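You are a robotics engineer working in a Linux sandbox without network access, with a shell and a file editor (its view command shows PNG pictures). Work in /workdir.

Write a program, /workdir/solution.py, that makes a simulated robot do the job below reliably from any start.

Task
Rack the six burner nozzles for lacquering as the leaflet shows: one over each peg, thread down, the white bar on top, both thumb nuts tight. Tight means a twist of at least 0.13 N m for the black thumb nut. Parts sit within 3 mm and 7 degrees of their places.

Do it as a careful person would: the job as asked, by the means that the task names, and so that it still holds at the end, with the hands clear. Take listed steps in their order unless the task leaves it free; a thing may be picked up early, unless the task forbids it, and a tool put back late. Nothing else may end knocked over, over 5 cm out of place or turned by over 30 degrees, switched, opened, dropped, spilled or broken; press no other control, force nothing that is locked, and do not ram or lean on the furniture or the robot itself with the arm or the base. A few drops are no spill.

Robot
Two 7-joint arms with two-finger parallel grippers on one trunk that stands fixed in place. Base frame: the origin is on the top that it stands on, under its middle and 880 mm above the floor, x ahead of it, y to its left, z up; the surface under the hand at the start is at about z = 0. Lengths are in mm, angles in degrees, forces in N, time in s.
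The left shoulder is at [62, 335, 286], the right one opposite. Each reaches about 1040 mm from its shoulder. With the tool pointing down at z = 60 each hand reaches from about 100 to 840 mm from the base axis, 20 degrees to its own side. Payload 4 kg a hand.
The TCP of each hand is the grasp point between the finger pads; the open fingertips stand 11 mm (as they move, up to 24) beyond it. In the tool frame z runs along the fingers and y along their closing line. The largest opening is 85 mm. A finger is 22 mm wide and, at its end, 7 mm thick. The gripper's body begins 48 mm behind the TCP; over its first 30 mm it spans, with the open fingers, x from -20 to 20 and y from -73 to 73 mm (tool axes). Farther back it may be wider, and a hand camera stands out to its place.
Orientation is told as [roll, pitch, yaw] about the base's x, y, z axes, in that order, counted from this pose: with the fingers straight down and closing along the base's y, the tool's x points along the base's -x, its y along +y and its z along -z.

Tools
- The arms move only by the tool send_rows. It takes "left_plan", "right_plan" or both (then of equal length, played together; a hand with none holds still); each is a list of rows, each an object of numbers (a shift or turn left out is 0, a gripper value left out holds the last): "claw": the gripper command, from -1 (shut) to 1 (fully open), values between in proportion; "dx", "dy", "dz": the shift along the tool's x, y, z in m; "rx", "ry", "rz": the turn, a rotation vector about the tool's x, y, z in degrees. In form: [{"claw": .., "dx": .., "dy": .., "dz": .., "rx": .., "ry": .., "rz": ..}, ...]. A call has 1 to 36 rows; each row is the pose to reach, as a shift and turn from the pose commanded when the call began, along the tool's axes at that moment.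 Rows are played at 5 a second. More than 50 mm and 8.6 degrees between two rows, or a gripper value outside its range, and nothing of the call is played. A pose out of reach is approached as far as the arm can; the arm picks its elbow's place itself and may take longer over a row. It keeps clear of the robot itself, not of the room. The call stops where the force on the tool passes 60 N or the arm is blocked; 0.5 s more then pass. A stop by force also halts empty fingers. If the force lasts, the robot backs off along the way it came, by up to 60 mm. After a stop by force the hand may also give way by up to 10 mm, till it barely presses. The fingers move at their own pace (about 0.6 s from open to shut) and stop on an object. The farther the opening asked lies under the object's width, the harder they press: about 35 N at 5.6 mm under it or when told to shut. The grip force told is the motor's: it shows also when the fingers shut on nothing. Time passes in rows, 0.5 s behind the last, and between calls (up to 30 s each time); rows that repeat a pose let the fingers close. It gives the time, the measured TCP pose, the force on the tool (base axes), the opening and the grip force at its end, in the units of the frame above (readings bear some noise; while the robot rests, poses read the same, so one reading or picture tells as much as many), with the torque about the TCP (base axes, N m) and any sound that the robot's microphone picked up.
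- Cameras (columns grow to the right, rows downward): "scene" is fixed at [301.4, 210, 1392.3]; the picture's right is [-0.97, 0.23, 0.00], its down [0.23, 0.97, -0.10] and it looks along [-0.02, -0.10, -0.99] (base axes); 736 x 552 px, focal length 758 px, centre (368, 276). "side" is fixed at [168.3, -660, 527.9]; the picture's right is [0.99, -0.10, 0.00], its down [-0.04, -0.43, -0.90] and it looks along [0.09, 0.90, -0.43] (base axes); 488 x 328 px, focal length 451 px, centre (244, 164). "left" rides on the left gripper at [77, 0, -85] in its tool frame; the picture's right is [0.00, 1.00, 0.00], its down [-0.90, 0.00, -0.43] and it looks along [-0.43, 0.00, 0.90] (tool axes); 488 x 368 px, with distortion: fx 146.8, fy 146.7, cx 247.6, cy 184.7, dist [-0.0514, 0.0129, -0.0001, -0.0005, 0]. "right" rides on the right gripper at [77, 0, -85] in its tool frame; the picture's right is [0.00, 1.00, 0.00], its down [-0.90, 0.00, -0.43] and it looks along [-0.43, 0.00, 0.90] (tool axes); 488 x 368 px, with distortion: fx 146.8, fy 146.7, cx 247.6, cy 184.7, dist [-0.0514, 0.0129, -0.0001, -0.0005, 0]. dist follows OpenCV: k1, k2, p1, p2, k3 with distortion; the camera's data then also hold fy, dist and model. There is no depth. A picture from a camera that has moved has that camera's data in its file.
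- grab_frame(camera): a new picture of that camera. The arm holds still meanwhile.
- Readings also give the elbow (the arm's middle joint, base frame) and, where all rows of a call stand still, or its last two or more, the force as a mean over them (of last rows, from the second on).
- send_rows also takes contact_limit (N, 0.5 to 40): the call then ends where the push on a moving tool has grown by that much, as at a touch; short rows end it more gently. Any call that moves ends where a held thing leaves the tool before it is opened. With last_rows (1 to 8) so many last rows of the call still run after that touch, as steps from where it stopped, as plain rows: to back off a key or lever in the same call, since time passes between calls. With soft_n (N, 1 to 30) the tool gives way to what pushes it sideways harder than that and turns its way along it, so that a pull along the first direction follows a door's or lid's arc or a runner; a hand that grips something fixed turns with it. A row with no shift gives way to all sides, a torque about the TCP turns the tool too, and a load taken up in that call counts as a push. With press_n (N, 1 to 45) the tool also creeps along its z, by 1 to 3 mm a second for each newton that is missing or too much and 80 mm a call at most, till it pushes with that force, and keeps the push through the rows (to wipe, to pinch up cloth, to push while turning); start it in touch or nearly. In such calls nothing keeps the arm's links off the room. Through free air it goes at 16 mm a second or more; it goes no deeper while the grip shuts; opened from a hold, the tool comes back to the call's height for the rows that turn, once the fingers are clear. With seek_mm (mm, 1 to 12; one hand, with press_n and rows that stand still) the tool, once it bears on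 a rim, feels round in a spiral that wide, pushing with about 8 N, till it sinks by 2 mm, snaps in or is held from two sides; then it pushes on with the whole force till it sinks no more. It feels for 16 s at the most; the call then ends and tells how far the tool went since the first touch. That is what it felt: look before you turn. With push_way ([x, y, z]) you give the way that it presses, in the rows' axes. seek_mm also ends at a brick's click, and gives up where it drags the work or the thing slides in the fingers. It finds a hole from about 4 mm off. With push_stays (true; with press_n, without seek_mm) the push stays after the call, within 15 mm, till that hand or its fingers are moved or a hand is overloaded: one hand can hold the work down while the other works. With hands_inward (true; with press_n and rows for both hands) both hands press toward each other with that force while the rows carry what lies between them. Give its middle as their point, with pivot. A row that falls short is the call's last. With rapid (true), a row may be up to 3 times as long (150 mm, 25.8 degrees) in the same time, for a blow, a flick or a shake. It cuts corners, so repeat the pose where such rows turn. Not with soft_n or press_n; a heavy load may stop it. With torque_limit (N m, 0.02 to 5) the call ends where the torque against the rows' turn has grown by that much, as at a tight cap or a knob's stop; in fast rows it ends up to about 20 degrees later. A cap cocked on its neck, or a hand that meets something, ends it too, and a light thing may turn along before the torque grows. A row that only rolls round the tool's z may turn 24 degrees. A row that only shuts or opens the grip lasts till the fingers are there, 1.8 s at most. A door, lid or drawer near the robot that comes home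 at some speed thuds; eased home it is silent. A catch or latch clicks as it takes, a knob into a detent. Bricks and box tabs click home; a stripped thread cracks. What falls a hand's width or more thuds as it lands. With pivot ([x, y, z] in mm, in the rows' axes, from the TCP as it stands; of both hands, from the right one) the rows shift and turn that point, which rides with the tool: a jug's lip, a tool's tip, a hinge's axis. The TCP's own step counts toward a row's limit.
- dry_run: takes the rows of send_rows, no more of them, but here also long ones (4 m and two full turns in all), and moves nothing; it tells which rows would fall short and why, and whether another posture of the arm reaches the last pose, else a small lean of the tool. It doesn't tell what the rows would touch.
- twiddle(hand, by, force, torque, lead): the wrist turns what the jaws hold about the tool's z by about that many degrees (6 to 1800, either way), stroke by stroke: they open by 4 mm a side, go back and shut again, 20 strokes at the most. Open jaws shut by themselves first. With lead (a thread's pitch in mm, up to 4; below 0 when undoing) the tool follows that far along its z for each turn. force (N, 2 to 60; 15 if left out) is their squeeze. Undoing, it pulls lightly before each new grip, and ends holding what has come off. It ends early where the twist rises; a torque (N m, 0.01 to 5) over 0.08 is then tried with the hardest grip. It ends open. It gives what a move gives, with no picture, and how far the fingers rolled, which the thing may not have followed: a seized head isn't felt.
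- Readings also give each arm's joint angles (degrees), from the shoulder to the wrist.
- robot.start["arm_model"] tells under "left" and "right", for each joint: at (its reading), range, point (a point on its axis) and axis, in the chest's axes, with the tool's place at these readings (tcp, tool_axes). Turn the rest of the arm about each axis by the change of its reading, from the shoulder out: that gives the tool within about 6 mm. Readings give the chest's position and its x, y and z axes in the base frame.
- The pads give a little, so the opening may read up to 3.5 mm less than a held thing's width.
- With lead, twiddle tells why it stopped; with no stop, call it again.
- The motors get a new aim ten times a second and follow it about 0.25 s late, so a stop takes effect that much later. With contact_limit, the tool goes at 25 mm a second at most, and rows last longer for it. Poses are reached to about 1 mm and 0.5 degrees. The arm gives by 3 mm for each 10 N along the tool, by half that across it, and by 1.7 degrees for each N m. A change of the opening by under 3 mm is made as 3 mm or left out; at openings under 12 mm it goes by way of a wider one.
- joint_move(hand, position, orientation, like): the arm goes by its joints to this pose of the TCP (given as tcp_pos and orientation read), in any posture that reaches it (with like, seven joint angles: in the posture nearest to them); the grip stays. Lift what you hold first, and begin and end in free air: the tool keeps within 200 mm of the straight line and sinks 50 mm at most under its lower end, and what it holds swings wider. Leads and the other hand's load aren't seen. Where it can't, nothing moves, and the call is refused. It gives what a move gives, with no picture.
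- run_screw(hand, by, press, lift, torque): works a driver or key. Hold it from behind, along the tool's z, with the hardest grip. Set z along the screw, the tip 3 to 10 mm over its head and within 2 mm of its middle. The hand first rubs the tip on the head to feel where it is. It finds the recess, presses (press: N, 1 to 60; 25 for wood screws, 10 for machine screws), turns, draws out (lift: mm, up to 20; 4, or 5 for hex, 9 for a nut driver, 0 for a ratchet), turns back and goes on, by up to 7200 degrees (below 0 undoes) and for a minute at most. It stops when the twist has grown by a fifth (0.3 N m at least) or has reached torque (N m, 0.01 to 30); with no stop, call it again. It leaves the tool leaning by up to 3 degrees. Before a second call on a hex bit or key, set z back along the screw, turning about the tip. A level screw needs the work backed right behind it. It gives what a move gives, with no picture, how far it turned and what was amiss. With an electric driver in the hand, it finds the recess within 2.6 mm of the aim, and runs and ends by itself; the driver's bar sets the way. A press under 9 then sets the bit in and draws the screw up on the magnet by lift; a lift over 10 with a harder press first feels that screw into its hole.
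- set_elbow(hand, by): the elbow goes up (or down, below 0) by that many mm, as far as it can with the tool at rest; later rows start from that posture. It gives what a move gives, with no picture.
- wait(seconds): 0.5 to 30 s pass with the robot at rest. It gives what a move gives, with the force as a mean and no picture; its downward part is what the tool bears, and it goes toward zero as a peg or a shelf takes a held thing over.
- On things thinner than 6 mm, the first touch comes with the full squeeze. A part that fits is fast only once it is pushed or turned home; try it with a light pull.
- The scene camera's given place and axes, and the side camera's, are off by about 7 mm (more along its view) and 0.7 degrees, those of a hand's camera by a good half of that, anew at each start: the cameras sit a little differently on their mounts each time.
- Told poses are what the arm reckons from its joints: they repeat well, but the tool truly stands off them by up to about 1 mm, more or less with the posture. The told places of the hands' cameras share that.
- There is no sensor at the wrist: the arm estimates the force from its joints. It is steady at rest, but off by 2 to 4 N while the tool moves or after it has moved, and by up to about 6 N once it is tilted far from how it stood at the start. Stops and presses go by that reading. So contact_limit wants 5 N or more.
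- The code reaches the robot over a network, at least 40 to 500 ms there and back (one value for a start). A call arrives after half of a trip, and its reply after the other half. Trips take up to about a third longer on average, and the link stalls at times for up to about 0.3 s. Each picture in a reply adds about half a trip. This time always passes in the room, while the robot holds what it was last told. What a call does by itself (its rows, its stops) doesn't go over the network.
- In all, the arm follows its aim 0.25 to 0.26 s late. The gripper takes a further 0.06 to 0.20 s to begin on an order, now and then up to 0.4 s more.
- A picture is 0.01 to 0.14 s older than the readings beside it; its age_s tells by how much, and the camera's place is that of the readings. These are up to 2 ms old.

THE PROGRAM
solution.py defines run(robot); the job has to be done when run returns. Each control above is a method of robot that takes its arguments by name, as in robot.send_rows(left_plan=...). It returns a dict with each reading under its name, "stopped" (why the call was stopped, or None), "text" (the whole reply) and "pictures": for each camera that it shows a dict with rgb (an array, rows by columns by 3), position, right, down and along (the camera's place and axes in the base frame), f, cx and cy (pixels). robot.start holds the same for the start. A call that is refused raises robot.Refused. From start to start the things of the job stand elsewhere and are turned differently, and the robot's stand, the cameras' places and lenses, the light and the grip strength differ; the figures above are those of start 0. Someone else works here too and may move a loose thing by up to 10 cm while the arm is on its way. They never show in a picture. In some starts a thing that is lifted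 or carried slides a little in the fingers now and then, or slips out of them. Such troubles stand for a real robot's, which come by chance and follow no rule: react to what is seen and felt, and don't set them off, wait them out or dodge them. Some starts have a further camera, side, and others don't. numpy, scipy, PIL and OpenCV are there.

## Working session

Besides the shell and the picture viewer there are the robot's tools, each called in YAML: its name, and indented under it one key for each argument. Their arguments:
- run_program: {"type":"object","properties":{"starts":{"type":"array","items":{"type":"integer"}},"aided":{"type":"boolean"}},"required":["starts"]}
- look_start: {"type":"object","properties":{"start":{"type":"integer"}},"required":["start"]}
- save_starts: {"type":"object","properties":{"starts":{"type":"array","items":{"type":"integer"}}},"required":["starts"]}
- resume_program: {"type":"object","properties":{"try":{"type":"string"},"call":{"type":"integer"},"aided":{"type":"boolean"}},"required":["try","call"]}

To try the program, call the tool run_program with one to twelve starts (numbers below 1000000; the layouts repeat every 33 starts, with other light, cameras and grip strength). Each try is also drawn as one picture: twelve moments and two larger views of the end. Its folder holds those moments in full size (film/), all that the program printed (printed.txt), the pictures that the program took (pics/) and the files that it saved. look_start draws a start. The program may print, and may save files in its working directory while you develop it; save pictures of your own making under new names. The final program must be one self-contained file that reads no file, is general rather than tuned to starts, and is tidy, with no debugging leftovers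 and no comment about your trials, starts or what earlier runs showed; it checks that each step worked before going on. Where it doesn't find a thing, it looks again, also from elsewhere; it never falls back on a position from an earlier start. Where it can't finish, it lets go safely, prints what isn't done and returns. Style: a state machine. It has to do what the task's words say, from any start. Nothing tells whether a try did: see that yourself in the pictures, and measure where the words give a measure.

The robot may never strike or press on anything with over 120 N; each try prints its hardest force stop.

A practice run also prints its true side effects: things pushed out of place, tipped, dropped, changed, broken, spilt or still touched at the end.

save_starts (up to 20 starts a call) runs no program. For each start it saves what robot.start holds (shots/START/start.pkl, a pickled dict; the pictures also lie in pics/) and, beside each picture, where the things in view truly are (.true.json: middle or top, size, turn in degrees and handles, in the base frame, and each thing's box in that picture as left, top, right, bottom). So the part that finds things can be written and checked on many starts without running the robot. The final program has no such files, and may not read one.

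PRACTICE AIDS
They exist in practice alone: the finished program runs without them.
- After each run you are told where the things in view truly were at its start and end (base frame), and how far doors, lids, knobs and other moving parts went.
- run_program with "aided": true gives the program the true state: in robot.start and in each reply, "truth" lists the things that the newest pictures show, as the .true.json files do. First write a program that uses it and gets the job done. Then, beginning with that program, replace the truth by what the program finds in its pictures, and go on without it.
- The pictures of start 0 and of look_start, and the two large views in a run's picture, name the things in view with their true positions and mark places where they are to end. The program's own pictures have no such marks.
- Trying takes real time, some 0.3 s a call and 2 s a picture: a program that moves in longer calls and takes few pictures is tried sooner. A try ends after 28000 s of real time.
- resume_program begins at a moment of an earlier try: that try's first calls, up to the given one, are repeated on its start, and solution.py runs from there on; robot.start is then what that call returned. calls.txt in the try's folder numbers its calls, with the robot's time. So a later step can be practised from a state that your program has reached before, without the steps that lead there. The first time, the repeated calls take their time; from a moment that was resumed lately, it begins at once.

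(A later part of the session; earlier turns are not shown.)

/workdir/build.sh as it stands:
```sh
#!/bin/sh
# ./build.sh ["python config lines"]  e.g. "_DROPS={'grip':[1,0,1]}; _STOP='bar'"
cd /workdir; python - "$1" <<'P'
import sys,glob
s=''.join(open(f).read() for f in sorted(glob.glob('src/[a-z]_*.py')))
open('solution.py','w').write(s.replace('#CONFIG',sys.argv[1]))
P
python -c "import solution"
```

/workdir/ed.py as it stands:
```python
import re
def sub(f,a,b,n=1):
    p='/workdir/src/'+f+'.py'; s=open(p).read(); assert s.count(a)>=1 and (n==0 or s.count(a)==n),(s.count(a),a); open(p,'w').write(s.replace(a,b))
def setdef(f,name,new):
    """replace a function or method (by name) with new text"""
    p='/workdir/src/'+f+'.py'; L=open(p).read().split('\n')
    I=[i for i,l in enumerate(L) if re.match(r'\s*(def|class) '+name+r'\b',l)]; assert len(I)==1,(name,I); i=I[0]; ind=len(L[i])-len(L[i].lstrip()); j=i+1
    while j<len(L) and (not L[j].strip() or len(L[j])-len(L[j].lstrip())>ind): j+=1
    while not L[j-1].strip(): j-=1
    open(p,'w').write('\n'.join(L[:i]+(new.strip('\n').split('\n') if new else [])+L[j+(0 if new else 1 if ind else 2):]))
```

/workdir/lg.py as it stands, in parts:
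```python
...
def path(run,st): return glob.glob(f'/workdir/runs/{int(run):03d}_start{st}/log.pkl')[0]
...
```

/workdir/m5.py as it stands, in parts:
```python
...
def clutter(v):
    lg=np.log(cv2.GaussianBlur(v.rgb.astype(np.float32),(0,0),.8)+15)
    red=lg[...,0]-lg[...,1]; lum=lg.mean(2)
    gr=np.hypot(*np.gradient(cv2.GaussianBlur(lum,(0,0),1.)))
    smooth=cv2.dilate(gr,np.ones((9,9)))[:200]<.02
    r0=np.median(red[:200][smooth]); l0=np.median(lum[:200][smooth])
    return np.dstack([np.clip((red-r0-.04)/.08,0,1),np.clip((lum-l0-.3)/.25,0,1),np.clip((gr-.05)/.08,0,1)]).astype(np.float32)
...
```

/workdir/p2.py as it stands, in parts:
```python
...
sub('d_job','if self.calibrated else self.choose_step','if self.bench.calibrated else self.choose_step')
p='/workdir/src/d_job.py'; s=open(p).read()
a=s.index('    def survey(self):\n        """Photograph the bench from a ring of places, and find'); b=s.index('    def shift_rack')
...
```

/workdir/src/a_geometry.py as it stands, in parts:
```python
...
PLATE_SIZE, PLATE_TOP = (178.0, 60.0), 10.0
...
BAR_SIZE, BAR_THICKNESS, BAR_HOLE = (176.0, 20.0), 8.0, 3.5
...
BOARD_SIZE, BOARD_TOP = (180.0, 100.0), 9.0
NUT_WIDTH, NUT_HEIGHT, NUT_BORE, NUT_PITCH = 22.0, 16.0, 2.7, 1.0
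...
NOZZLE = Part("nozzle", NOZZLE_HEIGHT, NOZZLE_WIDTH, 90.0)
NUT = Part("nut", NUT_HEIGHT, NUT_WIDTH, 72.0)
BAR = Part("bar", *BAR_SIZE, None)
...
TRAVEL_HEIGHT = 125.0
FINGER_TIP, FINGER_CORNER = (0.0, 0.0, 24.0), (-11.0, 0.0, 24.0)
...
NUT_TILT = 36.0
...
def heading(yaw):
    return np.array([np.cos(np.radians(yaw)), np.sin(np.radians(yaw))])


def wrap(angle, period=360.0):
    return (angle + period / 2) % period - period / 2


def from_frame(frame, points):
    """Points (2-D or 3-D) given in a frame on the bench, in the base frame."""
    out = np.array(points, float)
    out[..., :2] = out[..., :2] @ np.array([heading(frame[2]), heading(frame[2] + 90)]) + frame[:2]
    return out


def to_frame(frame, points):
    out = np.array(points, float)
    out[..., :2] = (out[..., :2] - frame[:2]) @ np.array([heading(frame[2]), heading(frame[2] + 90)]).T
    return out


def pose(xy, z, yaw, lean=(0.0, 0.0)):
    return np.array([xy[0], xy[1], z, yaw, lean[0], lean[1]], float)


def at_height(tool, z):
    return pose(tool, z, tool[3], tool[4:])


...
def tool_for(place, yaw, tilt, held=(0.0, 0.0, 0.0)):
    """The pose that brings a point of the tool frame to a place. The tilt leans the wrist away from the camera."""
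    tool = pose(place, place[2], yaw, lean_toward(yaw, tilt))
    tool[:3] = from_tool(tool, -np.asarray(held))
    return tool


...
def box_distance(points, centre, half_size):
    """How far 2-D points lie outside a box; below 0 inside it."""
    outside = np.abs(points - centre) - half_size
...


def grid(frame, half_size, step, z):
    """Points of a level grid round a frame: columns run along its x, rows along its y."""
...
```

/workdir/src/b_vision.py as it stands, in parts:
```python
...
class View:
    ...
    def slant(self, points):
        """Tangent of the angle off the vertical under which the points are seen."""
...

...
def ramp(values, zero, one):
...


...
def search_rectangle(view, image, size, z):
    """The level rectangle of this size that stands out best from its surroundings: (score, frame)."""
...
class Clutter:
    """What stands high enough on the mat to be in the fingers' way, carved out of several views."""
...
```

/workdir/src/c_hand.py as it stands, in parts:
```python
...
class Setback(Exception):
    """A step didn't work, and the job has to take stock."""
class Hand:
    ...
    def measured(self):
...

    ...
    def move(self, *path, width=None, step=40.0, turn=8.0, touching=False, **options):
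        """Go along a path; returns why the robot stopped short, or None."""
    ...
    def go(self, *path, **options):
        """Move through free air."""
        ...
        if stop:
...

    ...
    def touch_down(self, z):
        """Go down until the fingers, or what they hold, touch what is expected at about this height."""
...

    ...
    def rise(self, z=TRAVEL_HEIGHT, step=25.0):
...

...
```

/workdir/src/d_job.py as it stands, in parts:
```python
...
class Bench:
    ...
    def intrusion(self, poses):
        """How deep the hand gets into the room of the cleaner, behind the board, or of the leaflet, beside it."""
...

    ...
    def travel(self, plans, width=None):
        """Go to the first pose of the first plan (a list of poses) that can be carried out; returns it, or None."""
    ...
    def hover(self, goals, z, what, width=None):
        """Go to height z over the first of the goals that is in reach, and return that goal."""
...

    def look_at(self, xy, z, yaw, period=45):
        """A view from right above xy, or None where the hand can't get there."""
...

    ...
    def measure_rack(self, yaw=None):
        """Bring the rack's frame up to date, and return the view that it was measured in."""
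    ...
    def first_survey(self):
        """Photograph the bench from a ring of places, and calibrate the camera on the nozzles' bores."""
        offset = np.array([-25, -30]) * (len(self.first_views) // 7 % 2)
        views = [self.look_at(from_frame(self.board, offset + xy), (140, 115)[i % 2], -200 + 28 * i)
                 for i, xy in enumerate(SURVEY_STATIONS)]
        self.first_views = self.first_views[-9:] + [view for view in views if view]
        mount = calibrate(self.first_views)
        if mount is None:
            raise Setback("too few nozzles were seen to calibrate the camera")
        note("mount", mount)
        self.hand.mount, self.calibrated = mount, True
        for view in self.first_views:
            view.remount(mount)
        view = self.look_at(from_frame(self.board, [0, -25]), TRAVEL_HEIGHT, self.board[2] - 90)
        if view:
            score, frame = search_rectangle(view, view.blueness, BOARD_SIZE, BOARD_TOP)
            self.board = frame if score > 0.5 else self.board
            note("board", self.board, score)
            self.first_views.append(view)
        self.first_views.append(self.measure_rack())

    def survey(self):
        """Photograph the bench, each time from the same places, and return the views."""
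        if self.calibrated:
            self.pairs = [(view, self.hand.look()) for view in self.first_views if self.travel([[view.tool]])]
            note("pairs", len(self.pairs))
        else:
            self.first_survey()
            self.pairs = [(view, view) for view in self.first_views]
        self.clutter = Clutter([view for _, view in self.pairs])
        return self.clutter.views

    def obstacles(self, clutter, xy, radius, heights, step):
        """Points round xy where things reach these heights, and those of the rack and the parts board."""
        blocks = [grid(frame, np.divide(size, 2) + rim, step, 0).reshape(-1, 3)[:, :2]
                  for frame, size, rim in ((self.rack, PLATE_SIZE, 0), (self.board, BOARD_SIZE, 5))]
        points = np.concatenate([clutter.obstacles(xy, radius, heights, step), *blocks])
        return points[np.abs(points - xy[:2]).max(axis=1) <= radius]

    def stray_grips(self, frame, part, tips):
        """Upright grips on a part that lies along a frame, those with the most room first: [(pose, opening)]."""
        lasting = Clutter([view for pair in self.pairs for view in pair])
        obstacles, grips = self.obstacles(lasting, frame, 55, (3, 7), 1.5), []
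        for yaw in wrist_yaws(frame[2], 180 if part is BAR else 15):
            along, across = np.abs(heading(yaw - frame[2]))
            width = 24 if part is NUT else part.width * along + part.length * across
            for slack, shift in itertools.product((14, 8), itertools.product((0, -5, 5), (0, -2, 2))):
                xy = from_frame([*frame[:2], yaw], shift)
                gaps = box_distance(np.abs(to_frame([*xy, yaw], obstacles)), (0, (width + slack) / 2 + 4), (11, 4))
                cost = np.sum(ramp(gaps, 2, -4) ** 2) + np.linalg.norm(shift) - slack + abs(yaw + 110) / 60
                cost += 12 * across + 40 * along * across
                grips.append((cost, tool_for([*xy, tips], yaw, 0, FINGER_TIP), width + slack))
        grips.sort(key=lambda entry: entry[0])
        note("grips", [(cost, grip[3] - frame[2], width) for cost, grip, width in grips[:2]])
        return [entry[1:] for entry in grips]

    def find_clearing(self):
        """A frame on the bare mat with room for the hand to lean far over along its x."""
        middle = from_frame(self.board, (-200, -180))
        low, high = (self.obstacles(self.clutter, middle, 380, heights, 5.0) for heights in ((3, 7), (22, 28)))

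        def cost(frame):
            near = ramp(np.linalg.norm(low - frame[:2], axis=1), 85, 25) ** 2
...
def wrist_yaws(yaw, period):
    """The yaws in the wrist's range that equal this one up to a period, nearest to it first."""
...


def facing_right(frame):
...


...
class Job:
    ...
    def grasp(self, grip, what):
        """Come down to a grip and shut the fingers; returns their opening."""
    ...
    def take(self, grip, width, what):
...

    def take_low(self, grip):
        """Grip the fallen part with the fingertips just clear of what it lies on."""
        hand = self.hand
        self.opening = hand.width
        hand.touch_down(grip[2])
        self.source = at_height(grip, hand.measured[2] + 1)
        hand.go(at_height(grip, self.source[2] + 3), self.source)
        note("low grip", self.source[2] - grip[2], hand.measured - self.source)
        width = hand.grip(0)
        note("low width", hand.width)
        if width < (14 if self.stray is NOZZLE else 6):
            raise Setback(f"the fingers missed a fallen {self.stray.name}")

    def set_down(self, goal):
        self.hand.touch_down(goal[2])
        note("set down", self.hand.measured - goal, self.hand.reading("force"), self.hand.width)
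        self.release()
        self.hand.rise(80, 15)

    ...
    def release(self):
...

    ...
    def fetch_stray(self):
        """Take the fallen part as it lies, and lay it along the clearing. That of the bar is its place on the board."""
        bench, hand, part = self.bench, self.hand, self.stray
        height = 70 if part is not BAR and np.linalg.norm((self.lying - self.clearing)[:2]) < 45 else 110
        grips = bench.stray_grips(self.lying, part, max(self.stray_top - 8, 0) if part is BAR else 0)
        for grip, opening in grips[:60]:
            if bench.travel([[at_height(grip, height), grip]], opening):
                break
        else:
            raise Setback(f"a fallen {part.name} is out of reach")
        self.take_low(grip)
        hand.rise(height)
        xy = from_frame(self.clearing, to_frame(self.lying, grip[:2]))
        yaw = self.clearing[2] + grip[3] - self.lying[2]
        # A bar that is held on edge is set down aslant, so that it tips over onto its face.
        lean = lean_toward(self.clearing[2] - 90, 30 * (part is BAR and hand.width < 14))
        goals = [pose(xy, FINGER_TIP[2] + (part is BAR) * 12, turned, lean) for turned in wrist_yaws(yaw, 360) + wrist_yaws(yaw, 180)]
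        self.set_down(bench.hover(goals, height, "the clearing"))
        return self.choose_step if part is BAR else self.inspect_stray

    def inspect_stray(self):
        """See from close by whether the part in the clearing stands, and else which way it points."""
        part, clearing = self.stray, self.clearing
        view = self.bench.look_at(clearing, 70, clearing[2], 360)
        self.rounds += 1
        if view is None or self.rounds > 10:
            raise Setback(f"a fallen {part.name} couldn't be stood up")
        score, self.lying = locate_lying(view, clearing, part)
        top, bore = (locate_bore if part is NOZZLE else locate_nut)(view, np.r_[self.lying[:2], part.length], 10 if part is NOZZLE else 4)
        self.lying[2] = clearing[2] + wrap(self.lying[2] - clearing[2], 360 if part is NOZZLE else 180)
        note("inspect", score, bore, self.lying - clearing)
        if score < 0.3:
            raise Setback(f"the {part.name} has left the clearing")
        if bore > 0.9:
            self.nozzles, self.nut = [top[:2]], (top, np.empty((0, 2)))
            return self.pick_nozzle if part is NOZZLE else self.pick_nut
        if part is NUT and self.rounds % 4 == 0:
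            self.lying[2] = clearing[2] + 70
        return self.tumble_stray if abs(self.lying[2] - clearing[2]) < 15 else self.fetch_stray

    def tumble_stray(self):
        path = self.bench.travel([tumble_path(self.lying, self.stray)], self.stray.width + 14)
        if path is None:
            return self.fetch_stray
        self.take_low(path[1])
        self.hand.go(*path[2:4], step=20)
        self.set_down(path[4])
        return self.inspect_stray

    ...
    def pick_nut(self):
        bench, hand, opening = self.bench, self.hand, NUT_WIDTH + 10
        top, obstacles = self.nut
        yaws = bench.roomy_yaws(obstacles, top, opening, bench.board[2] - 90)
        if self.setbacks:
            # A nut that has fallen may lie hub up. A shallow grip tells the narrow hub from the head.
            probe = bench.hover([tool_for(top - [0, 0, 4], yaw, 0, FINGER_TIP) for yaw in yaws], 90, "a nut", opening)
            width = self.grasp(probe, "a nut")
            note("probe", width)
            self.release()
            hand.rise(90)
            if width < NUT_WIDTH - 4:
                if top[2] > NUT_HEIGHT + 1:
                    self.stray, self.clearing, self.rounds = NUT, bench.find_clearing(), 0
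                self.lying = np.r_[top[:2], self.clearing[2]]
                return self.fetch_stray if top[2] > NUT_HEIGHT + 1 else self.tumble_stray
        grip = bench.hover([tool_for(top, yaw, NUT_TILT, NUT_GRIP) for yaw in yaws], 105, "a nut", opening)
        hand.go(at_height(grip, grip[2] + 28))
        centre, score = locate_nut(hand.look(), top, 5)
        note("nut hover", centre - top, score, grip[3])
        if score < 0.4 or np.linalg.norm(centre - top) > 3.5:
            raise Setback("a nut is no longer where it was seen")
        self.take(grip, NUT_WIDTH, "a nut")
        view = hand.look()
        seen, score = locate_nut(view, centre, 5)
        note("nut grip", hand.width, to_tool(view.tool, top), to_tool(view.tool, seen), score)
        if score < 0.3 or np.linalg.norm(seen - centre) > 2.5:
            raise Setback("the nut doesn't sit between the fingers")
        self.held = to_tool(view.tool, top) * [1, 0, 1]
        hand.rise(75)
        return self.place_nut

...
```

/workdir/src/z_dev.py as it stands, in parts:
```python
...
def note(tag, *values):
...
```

run_program:
  starts: [8,13,14,15,19]
  aided: true

```text
start 8: the program ran to its end; ended at 195 s after 175 calls; force stops 0; side effects: none; picture: runs/025_start8/film.png
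truly, at the start (base frame, mm): steel lacquering rack middle [214.0, 203.0, 33.0], turned -85.0 degrees; burner nozzle middle [183.0, 64.0, 17.0], turned -178.0 degrees; burner nozzle middle [159.0, 156.0, 17.0], turned -101.0 degrees; burner nozzle middle [352.0, -3.0, 17.0], turned -22.0 degrees; burner nozzle middle [339.0, 152.0, 17.0], turned -5.0 degrees; burner nozzle middle [223.0, 85.0, 17.0], turned -111.0 degrees; burner nozzle middle [428.0, 141.0, 17.0], turned 179.0 degrees; white keeper bar middle [361.0, 230.0, 23.0], turned 7.0 degrees; black thumb nut middle [310.0, 277.0, 17.0], turned 97.0 degrees; black thumb nut middle [399.0, 288.0, 17.0], turned 97.0 degrees; cleaner lid middle [355.0, 466.0, 223.0], turned -83.0 degrees; ultrasonic cleaner plug middle [646.0, 542.0, 170.0], turned -83.0 degrees; ultrasonic cleaner middle [355.0, 466.0, 105.0], turned -83.0 degrees; lid middle [310.0, 667.0, 164.0], turned -83.0 degrees; air chamber middle [401.0, 36.0, 21.0], turned 9.0 degrees; air chamber middle [408.0, 0.0, 21.0], turned -28.0 degrees
truly, at the end (base frame, mm): steel lacquering rack middle [214.0, 203.0, 33.0], turned -85.0 degrees; burner nozzle middle [183.0, 64.0, 17.0], turned -178.0 degrees; burner nozzle middle [159.0, 156.0, 17.0], turned -101.0 degrees; burner nozzle middle [352.0, -3.0, 17.0], turned -22.0 degrees; burner nozzle middle [338.0, 152.0, 17.0], turned -6.0 degrees; burner nozzle middle [223.0, 85.0, 17.0], turned -111.0 degrees; burner nozzle middle [428.0, 141.0, 17.0], turned 179.0 degrees; white keeper bar middle [214.0, 202.0, 48.0], turned 96.0 degrees; black thumb nut middle [305.0, 268.0, 17.0], turned 103.0 degrees; black thumb nut middle [393.0, 288.0, 17.0], turned 103.0 degrees; air chamber middle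 [386.0, 114.0, 21.0], turned -75.0 degrees; domed cap middle [354.0, 90.0, 15.0], turned -164.0 degrees; nozzle rack parts board middle [355.0, 252.0, 10.0], turned 13.0 degrees; air chamber middle [391.0, 77.0, 21.0], turned -155.0 degrees; air chamber middle [366.0, 50.0, 15.0], turned -164.0 degrees; air chamber middle [401.0, 36.0, 21.0], turned 9.0 degrees
truly, parts that move: cleaner timer turns from 0 (shut) to 270 (open) degrees: 0 at the start, 0 to 0 on the way, 0 at the end
place_bar: the held thing left the tool (injected)
pick_nut: a nut is out of reach
pick_nut: a nut is out of reach
pick_nut: a nut is out of reach
pick_nut: a nut is out of reach
pick_nut: a nut is out of reach
pick_nut: a nut is out of reach
Not done: 2 nut(s) not on, 2 nut(s) not tight

start 13: the program ran to its end; ended at 180 s after 176 calls; force stops 0; side effects: none; picture: runs/025_start13/film.png
truly, at the start (base frame, mm): steel lacquering rack middle [263.0, 128.0, 33.0], turned -98.0 degrees; burner nozzle middle [165.0, 100.0, 17.0], turned -42.0 degrees; burner nozzle middle [220.0, 13.0, 17.0], turned 99.0 degrees; burner nozzle middle [472.0, 25.0, 17.0], turned 105.0 degrees; burner nozzle middle [334.0, -66.0, 17.0], turned -95.0 degrees; burner nozzle middle [448.0, -62.0, 17.0], turned -105.0 degrees; burner nozzle middle [346.0, -134.0, 17.0], turned -101.0 degrees; white keeper bar middle [411.0, 99.0, 23.0], turned -8.0 degrees; black thumb nut middle [374.0, 158.0, 17.0], turned 82.0 degrees; black thumb nut middle [463.0, 145.0, 17.0], turned 82.0 degrees; cleaner lid middle [470.0, 345.0, 223.0], turned -98.0 degrees; ultrasonic cleaner middle [470.0, 345.0, 105.0], turned -98.0 degrees; cleaner timer middle [363.0, 288.0, 61.0],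 turned to 0.0 degrees (shut 0.0, open 270.0); air chamber middle [400.0, -83.0, 21.0], turned -6.0 degrees; air chamber middle [397.0, -119.0, 21.0], turned -43.0 degrees; nozzle rack leaflet middle [605.0, -60.0, 115.0], turned -97.0 degrees
truly, at the end (base frame, mm): steel lacquering rack middle [263.0, 128.0, 33.0], turned -98.0 degrees; burner nozzle middle [165.0, 100.0, 17.0], turned -42.0 degrees; burner nozzle middle [220.0, 13.0, 17.0], turned 99.0 degrees; burner nozzle middle [472.0, 25.0, 17.0], turned 105.0 degrees; burner nozzle middle [334.0, -66.0, 17.0], turned -95.0 degrees; burner nozzle middle [448.0, -62.0, 17.0], turned -105.0 degrees; burner nozzle middle [346.0, -134.0, 17.0], turned -101.0 degrees; white keeper bar middle [262.0, 128.0, 48.0], turned 82.0 degrees; black thumb nut middle [375.0, 158.0, 17.0], turned 82.0 degrees; black thumb nut middle [464.0, 145.0, 17.0], turned 82.0 degrees; air chamber middle [406.0, -3.0, 21.0], turned -90.0 degrees; domed cap middle [369.0, -18.0, 15.0], turned -179.0 degrees; nozzle rack parts board middle [416.0, 124.0, 10.0], turned -8.0 degrees; air chamber middle [401.0, -40.0, 21.0], turned -170.0 degrees; air chamber middle [370.0, -59.0, 15.0], turned -179.0 degrees; air chamber middle [400.0, -83.0, 21.0], turned -6.0 degrees
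truly, parts that move: cleaner timer turns from 0 (shut) to 270 (open) degrees: 0 at the start, 0 to 0 on the way, 0 at the end
place_bar: the held thing left the tool (injected)
pick_nut: a nut is out of reach
pick_nut: a nut is out of reach
pick_nut: a nut is out of reach
pick_nut: a nut is out of reach
pick_nut: a nut is out of reach
pick_nut: a nut is out of reach
Not done: 2 nut(s) not on, 2 nut(s) not tight

start 14: the program ran to its end; ended at 222 s after 175 calls; force stops 0; side effects: none; picture: runs/025_start14/film.png
truly, at the start (base frame, mm): steel lacquering rack middle [222.0, 106.0, 33.0], turned -94.0 degrees; burner nozzle middle [306.0, 51.0, 17.0], turned -152.0 degrees; burner nozzle middle [446.0, -7.0, 17.0], turned -82.0 degrees; burner nozzle middle [362.0, 76.0, 17.0], turned 145.0 degrees; burner nozzle middle [464.0, -57.0, 17.0], turned 70.0 degrees; burner nozzle middle [298.0, 6.0, 17.0], turned -114.0 degrees; burner nozzle middle [336.0, -84.0, 17.0], turned -103.0 degrees; white keeper bar middle [387.0, 146.0, 23.0], turned -3.0 degrees; black thumb nut middle [344.0, 201.0, 17.0], turned 87.0 degrees; black thumb nut middle [434.0, 197.0, 17.0], turned 87.0 degrees; cleaner lid middle [421.0, 380.0, 223.0], turned -93.0 degrees; air chamber middle [391.0, -132.0, 21.0], turned -126.0 degrees; air chamber middle [394.0, -89.0, 21.0], turned -38.0 degrees; domed cap middle [349.0, -153.0, 26.0], turned -93.0 degrees; domed cap middle [348.0, -183.0, 25.0], turned -93.0 degrees; air chamber middle [394.0, -52.0, 21.0], turned -1.0 degrees
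truly, at the end (base frame, mm): steel lacquering rack middle [222.0, 106.0, 33.0], turned -94.0 degrees; burner nozzle middle [306.0, 51.0, 17.0], turned -152.0 degrees; burner nozzle middle [446.0, -7.0, 17.0], turned -82.0 degrees; burner nozzle middle [362.0, 76.0, 17.0], turned 145.0 degrees; burner nozzle middle [464.0, -57.0, 17.0], turned 70.0 degrees; burner nozzle middle [298.0, 6.0, 17.0], turned -114.0 degrees; burner nozzle middle [336.0, -84.0, 17.0], turned -103.0 degrees; white keeper bar middle [221.0, 106.0, 48.0], turned 87.0 degrees; black thumb nut middle [344.0, 201.0, 17.0], turned 87.0 degrees; black thumb nut middle [434.0, 197.0, 17.0], turned 87.0 degrees; air chamber middle [391.0, 28.0, 21.0], turned -85.0 degrees; domed cap middle [356.0, 9.0, 15.0], turned -173.0 degrees; nozzle rack parts board middle [388.0, 171.0, 10.0], turned -3.0 degrees; air chamber middle [390.0, -10.0, 21.0], turned -165.0 degrees; air chamber middle [361.0, -32.0, 15.0], turned -173.0 degrees; air chamber middle [394.0, -52.0, 21.0], turned -1.0 degrees
truly, parts that move: cleaner timer turns from 0 (shut) to 270 (open) degrees: 0 at the start, 0 to 0 on the way, 0 at the end
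place_bar: the held thing left the tool (injected)
pick_nut: a nut is out of reach
pick_nut: a nut is out of reach
pick_nut: a nut is out of reach
pick_nut: a nut is out of reach
pick_nut: a nut is out of reach
pick_nut: a nut is out of reach
Not done: 2 nut(s) not on, 2 nut(s) not tight

start 15: the program ran to its end; ended at 422 s after 327 calls; force stops 0; side effects: none; picture: runs/025_start15/film.png
truly, at the start (base frame, mm): steel lacquering rack middle [200.0, 189.0, 33.0], turned -91.0 degrees; burner nozzle middle [267.0, 84.0, 17.0], turned -98.0 degrees; burner nozzle middle [263.0, 126.0, 17.0], turned -171.0 degrees; burner nozzle middle [412.0, 106.0, 17.0], turned -63.0 degrees; burner nozzle middle [430.0, -76.0, 17.0], turned -6.0 degrees; burner nozzle middle [285.0, 35.0, 17.0], turned -76.0 degrees; burner nozzle middle [313.0, 142.0, 17.0], turned -95.0 degrees; white keeper bar middle [346.0, 222.0, 23.0], turned 3.0 degrees; black thumb nut middle [298.0, 273.0, 17.0], turned 93.0 degrees; black thumb nut middle [388.0, 278.0, 17.0], turned 93.0 degrees; cleaner lid middle [355.0, 458.0, 223.0], turned -87.0 degrees; ultrasonic cleaner middle [355.0, 458.0, 105.0], turned -87.0 degrees; cleaner timer middle [262.0, 381.0, 61.0], turned to 0.0 degrees (shut 0.0, open 270.0); 17 mm spanner middle [644.0, 70.0, 408.0], turned 170.0 degrees; air chamber middle [374.0, 26.0, 21.0], turned 5.0 degrees; air chamber middle [366.0, 67.0, 21.0], turned -159.0 degrees
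truly, at the end (base frame, mm): steel lacquering rack middle [198.0, 189.0, 33.0], turned -90.0 degrees; burner nozzle middle [267.0, 84.0, 17.0], turned -98.0 degrees; burner nozzle middle [264.0, 127.0, 17.0], turned -171.0 degrees; burner nozzle middle [412.0, 106.0, 17.0], turned -63.0 degrees; burner nozzle middle [430.0, -76.0, 17.0], turned -6.0 degrees; burner nozzle middle [285.0, 35.0, 17.0], turned -76.0 degrees; burner nozzle middle [313.0, 142.0, 17.0], turned -95.0 degrees; white keeper bar middle [239.0, 196.0, 4.0], turned -90.0 degrees; black thumb nut middle [299.0, 273.0, 17.0], turned 94.0 degrees; black thumb nut middle [389.0, 278.0, 17.0], turned 94.0 degrees; nozzle rack parts board middle [347.0, 248.0, 10.0], turned 4.0 degrees; domed cap middle [330.0, 83.0, 15.0], turned -167.0 degrees; air chamber middle [363.0, 105.0, 21.0], turned -79.0 degrees; threaded pipe nipple middle [218.0, 44.0, 6.0], turned -69.0 degrees; threaded pipe nipple middle [228.0, 31.0, 6.0], turned -77.0 degrees; air chamber middle [366.0, 67.0, 21.0], turned -159.0 degrees
truly, parts that move: cleaner timer turns from 0 (shut) to 270 (open) degrees: 0 at the start, 0 to 0 on the way, 0 at the end
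place_bar: the held thing left the tool (injected)
fetch_stray: the fingers missed a fallen bar
fetch_stray: the fingers missed a fallen bar
fetch_stray: the fingers missed a fallen bar
fetch_stray: the fingers missed a fallen bar
fetch_stray: the fingers missed a fallen bar
fetch_stray: the fingers missed a fallen bar
Not done: the bar is not on, 2 nut(s) not on, 2 nut(s) not tight

start 19: the program ran to its end; ended at 444 s after 327 calls; force stops 0; side effects: none; picture: runs/025_start19/film.png
truly, at the start (base frame, mm): steel lacquering rack middle [244.0, 62.0, 33.0], turned -90.0 degrees; burner nozzle middle [471.0, -49.0, 17.0], turned 104.0 degrees; burner nozzle middle [479.0, -7.0, 17.0], turned -76.0 degrees; burner nozzle middle [435.0, 11.0, 17.0], turned -57.0 degrees; burner nozzle middle [316.0, 7.0, 17.0], turned 156.0 degrees; burner nozzle middle [476.0, -128.0, 17.0], turned -77.0 degrees; burner nozzle middle [357.0, 10.0, 17.0], turned 104.0 degrees; white keeper bar middle [412.0, 87.0, 23.0], turned -6.0 degrees; black thumb nut middle [373.0, 144.0, 17.0], turned 84.0 degrees; black thumb nut middle [462.0, 135.0, 17.0], turned 84.0 degrees; cleaner lid middle [458.0, 319.0, 223.0], turned -96.0 degrees; lid middle [458.0, 525.0, 164.0], turned -96.0 degrees; ultrasonic cleaner middle [458.0, 319.0, 105.0], turned -96.0 degrees; ultrasonic cleaner plug middle [758.0, 330.0, 170.0], turned -96.0 degrees; bottle of cleaning concentrate middle [458.0, 525.0, 84.0], turned -96.0 degrees; cleaner timer middle [354.0, 256.0, 61.0], turned to 0.0 degrees (shut 0.0, open 270.0)
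truly, at the end (base frame, mm): steel lacquering rack middle [244.0, 62.0, 33.0], turned -90.0 degrees; burner nozzle middle [471.0, -49.0, 17.0], turned 104.0 degrees; burner nozzle middle [479.0, -7.0, 17.0], turned -76.0 degrees; burner nozzle middle [435.0, 11.0, 17.0], turned -57.0 degrees; burner nozzle middle [328.0, 8.0, 17.0], turned 168.0 degrees; burner nozzle middle [476.0, -128.0, 17.0], turned -77.0 degrees; burner nozzle middle [357.0, 10.0, 17.0], turned 104.0 degrees; white keeper bar middle [300.0, 70.0, 4.0], turned -94.0 degrees; black thumb nut middle [373.0, 144.0, 17.0], turned 85.0 degrees; black thumb nut middle [462.0, 135.0, 17.0], turned 85.0 degrees; nozzle rack parts board middle [415.0, 112.0, 10.0], turned -5.0 degrees; domed cap middle [375.0, -49.0, 15.0], turned -176.0 degrees; threaded pipe nipple middle [259.0, -70.0, 6.0], turned -78.0 degrees; air chamber middle [411.0, -31.0, 21.0], turned -88.0 degrees; threaded pipe nipple middle [266.0, -84.0, 6.0], turned -86.0 degrees; threaded pipe nipple middle [269.0, -96.0, 6.0], turned -86.0 degrees
truly, parts that move: cleaner timer turns from 0 (shut) to 270 (open) degrees: 0 at the start, 0 to 0 on the way, 0 at the end
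place_bar: the held thing left the tool (injected)
fetch_stray: the fingers missed a fallen bar
fetch_stray: the fingers missed a fallen bar
fetch_stray: the fingers missed a fallen bar
fetch_stray: the fingers missed a fallen bar
fetch_stray: the fingers missed a fallen bar
fetch_stray: the fingers missed a fallen bar
Not done: the bar is not on, 2 nut(s) not on, 2 nut(s) not tight
```

```bash
cd /workdir && python lg.py 25 8,13,14 stray,grips,low,set\ down,bar,fit | cut -c1-130; python lg.py 25 15,19 stray,grips,low 0 125| cut -c1-130
```

```text
== 8
48 43s bar 1 [360.9 230.5 7] 0.96 0.28
55 52s bar grip 19.8 [78.3 0.03 14.9] 3.3 0.04 [-78 -0.36 27] 0
68 64s bar 1 [299.6 223.7 -31.9] 0.8 0.18
103 94s stray bar (0.77 297.5 224.2 28 152)
104 94s grips ((62.1 -180 34) (62.4 -360 34))
111 110s low grip -4.4 [-0.06 -0.34 -0.6 0.1 0 0]
113 111s low width 19.8
120 125s set down [0.47 0.52 4 -0.1 0.03 -0.2] [-0.5 -0.3 -0.1] 19.8
127 132s bar 1 [366.3 229.7 7.2] 0.99 0.27
138 143s bar grip 19.8 [78.3 -0.18 15.1] 3.3 0.03 [-78.3 -0.46 27] 0
144 149s bar over 19.8 [0.33 0.01 0] 3.1 0.11
146 153s fit the bar -1 [0.3 -0.2 0]
== 13
49 42s bar 1 [411.6 99 -8.4] 1 0.27
56 50s bar grip 20 [77.8 0.11 14.6] 3.5 0.04 [-77.6 -0.16 27] 0
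69 60s bar 0.47 [363.5 114.7 -53.8] 0.75 0.31
104 85s stray bar (0.77 364.3 112.8 28 124)
105 85s grips ((58.6 -180 34) (59.8 -360 34))
112 100s low grip -0.7 [-0.01 0.54 -0.1 -0.1 -0.22 -0.03]
114 102s low width 20.8
121 114s set down [0.92 0.57 7.8 0 -0.05 0.41] [2.2 -0.5 0.9] 20
128 120s bar 1 [411.7 99.4 -7.6] 1 0.23
139 130s bar grip 20 [78.1 0.04 15.5] 3.5 0.03 [-78.2 0.15 27] 0
145 138s bar over 20 [-0.91 -0.25 -0] 2.55 0.15
147 142s fit the bar -0.97 [1.6 -0.3 -1.3]
== 14
49 52s bar 1 [386.6 146.2 -2.71] 1 0.46
56 62s bar grip 20 [77.4 -0.04 15.2] 3.2 0.03 [-77.5 0.02 27] 0
69 74s bar 0.59 [310.9 112.7 -40.7] 0.79 0.92
104 108s stray bar (0.7 310.1 115.9 38 144)
105 108s grips ((24.9 -180 34) (25.4 -180 34))
112 125s low grip -4 [-0.36 0.34 -0.2 -0.3 -0.36 0.02]
114 126s low width 20
120 138s set down [-0.11 0.06 17 -0.1 -0.22 -0.49] [1.4 3.4 2.7] 20
127 145s bar 1 [389.1 145.5 -2.81] 1 0.47
138 158s bar grip 20 [77.6 0.21 15.3] 3.2 0.04 [-77.6 -0.04 27] 0
144 165s bar over 20 [1.2 0.26 -0.01] 2.18 0.14
146 170s fit the bar -1 [1.3 1.1 1.4]
== 15
103 108s stray bar (0.76 240.9 195.9 8 92)
104 108s grips ((65.2 -180 34) (67.1 -180 34))
111 123s low grip 11.2 [-0 0.06 -0.2 -0.4 -0.01 0.2]
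113 124s low width 0
== 19
103 115s stray bar (0.84 300.6 69.9 8 88)
104 115s grips ((22 -180 28) (24.4 -360 28))
111 130s low grip 9.9 [0.07 -0.6 0 0.1 -0.2 -0.09]
113 131s low width 0
```

```bash
cd /workdir && cat > p5.py <<'E'
from ed import *
setdef('d_job','obstacles','''
    def obstacles(self, clutter, xy, radius, heights, step):
        """Points round xy where things reach these heights, and those of the rack and the board unless xy is on them."""
        blocks = [(frame, half) for frame, half in ((self.rack, np.divide(PLATE_SIZE, 2)), (self.board, np.divide(BOARD_SIZE, 2) + 5))
                  if step > 2 or box_distance(to_frame(frame, xy[:2]), 0, half) > 0] + [(self.rack, (84, 9))]
        points = np.concatenate([clutter.obstacles(xy, radius, heights, step),
                                 *(grid(frame, half, step, 0).reshape(-1, 3)[:, :2] for frame, half in blocks)])
        return points[np.abs(points - xy[:2]).max(axis=1) <= radius]
''')
setdef('d_job','stray_grips','''
    def stray_grips(self, frame, part, tips):
        """Different upright grips on a part that lies along a frame, those with the most room first: [(pose, opening)]."""
        lasting = Clutter([view for pair in self.pairs for view in pair])
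        obstacles = self.obstacles(lasting, frame, 70, (3, 7), 1.5) if tips < 10 else np.empty((0, 2))
        shifts = list(itertools.product((0, -22, 22, -44, 44) if part is BAR else (0, -5, 5), (0, -2, 2)))
        options, grips = [], []
        for yaw in wrist_yaws(frame[2], 180 if part is BAR else 15):
            along, across = np.abs(heading(yaw - frame[2]))
            width = 24 if part is NUT else part.width * along + part.length * across
            for slack, shift in itertools.product((14, 8), shifts):
                xy = from_frame([*frame[:2], yaw], shift)
                gaps = box_distance(np.abs(to_frame([*xy, yaw], obstacles)), (0, (width + slack) / 2 + 4.5), (11, 4.5))
                cost = np.sum(ramp(gaps, 3, -4) ** 2) + np.sqrt(5 * np.abs(shift)).sum() - slack + abs(yaw + 110) / 60
                cost += 12 * across + 40 * along * across
                options.append((cost, tool_for([*xy, tips], yaw, 0, FINGER_TIP), width + slack))
        for cost, grip, opening in sorted(options, key=lambda entry: entry[0]):
            if self.intrusion([grip]) == 0 and all(np.linalg.norm(grip[:2] - other[:2]) > 7 or abs(wrap(grip[3] - other[3], 180)) > 20
                                                   for other, _ in grips):
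                grips.append((grip, opening))
                if len(grips) < 4: note("grips", cost, grip[3] - frame[2], to_frame(frame, grip[:2]), opening)
        return grips
''')
setdef('d_job','take_low','''
    def take_low(self, grip):
        """Grip the fallen part with the fingertips just clear of what it lies on; returns whether they hold it."""
        hand = self.hand
        self.opening = hand.width
        hand.touch_down(grip[2])
        self.source = at_height(grip, hand.measured[2] + 1)
        hand.go(at_height(grip, self.source[2] + 3), self.source)
        note("low grip", self.source[2] - grip[2], hand.measured - self.source)
        holds = hand.grip(0) > (14 if self.stray is NOZZLE else 6)
        note("low width", hand.width)
        if not holds:
            self.release()
            hand.rise(110)
        return holds
''')
sub('d_job','''        grips = bench.stray_grips(self.lying, part, max(self.stray_top - 8, 0) if part is BAR else 0)
        for grip, opening in grips[:60]:
            if bench.travel([[at_height(grip, height), grip]], opening):
                break
        else:
            raise Setback(f"a fallen {part.name} is out of reach")
        self.take_low(grip)
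''','''        tips = self.stray_top - 5 if part is BAR else 0
        for grip, opening in bench.stray_grips(self.lying, part, tips)[:2 if part is BAR else 4]:
            grips = [pose(grip, grip[2], yaw) for yaw in wrist_yaws(grip[3], 180)]
            plan = bench.travel([[at_height(grip, height), grip] for grip in grips], opening)
            if plan and self.take_low(plan[1]):
                break
        else:
            return self.drag_stray
        grip = self.source
''')
sub('d_job','''    def inspect_stray(self):''','''    def drag_stray(self):
        """Where the fingers can't get beside a bar that lies against the rack, draw it away under the fingertips."""
        bench, hand = self.bench, self.hand
        xy = from_frame(facing_right(self.lying), [45, 0])
        side = to_frame(bench.rack, xy)[1]
        if self.stray is BAR and self.stray_top < PLATE_TOP and 30 < abs(side) < 60:
            touch = bench.hover([tool_for([*xy, BAR_THICKNESS], facing_right(self.lying)[2], 0, FINGER_TIP)], 110, "the bar", 0)
            hand.touch_down(touch[2])
            hand.move(hand.aim + np.r_[20 * np.sign(side) * heading(bench.rack[2] + 90), 0, 0, 0, 0], step=3, press_n=10)
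        raise Setback(f"the fingers couldn't take a fallen {self.stray.name}")

    def inspect_stray(self):''')
sub('d_job','''        self.take_low(path[1])
        self.hand.go(*path[2:4], step=20)
        self.set_down(path[4])
''','''        if self.take_low(path[1]):
            self.hand.go(*path[2:4], step=20)
            self.set_down(path[4])
''')
p='/workdir/src/d_job.py'; s=open(p).read()
a=s.index('        if self.setbacks:\n            # A nut'); b=s.index('        grip = bench.hover([tool_for(top, yaw, NUT_TILT')
s=s[:a]+s[b:]
s=s.replace('''        self.take(grip, NUT_WIDTH, "a nut")
''','''        if self.setbacks and self.lies_hub_up(top, grip):
            hand.rise(105)
            if top[2] > NUT_HEIGHT:
                self.stray, self.clearing, self.rounds = NUT, bench.find_clearing(), 0
            self.lying = np.r_[top[:2], self.clearing[2]]
            return self.fetch_stray if top[2] > NUT_HEIGHT else self.tumble_stray
        self.take(grip, NUT_WIDTH, "a nut")
''')
s=s.replace('''    def set_down(self''','''    def lies_hub_up(self, top, grip):
        """A shallow grip tells the narrow hub of a nut that has turned over from its head."""
        width = self.grasp(tool_for(top - [0, 0, 4.5], grip[3], NUT_TILT, FINGER_CORNER), "a nut")
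        note("probe", width)
        self.release()
        self.hand.rise(grip[2] + 20)
        return width < NUT_WIDTH - 4

    def set_down(self''')
s=s.replace('''        view = self.look_at(from_frame(self.board, [0, -25]), TRAVEL_HEIGHT, self.board[2] - 90)
        if view:
            score, frame = search_rectangle(view, view.blueness, BOARD_SIZE, BOARD_TOP)
            self.board = frame if score > 0.5 else self.board
            note("board", self.board, score)
            self.first_views.append(view)
        self.first_views.append(self.measure_rack())
''','''        view = self.look_at(from_frame(self.board, [0, -25]), TRAVEL_HEIGHT, self.board[2] - 90)
        self.first_views += [view, self.measure_rack()] if view else [self.measure_rack()]
''')
s=s.replace('''        return self.clutter.views
''','''        view = min(self.clutter.views, key=lambda view: view.slant([*self.board[:2], BOARD_TOP]))
        score, frame = search_rectangle(view, view.blueness, BOARD_SIZE, BOARD_TOP)
        self.board = frame if score > 0.6 else self.board
        note("board", self.board, score)
        return self.clutter.views
''')
open(p,'w').write(s)
E
python p5.py && ./build.sh "
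_DROPS={'nut grip':[1,1,1]}; _STOP='straddle'; MOST_SETBACKS=6
_fn=Job.find_nozzles
def _f(self):
    _fn(self); self.free_pegs=[]; return self.choose_step
Job.find_nozzles=_f
"
```

```text
(no output)
```

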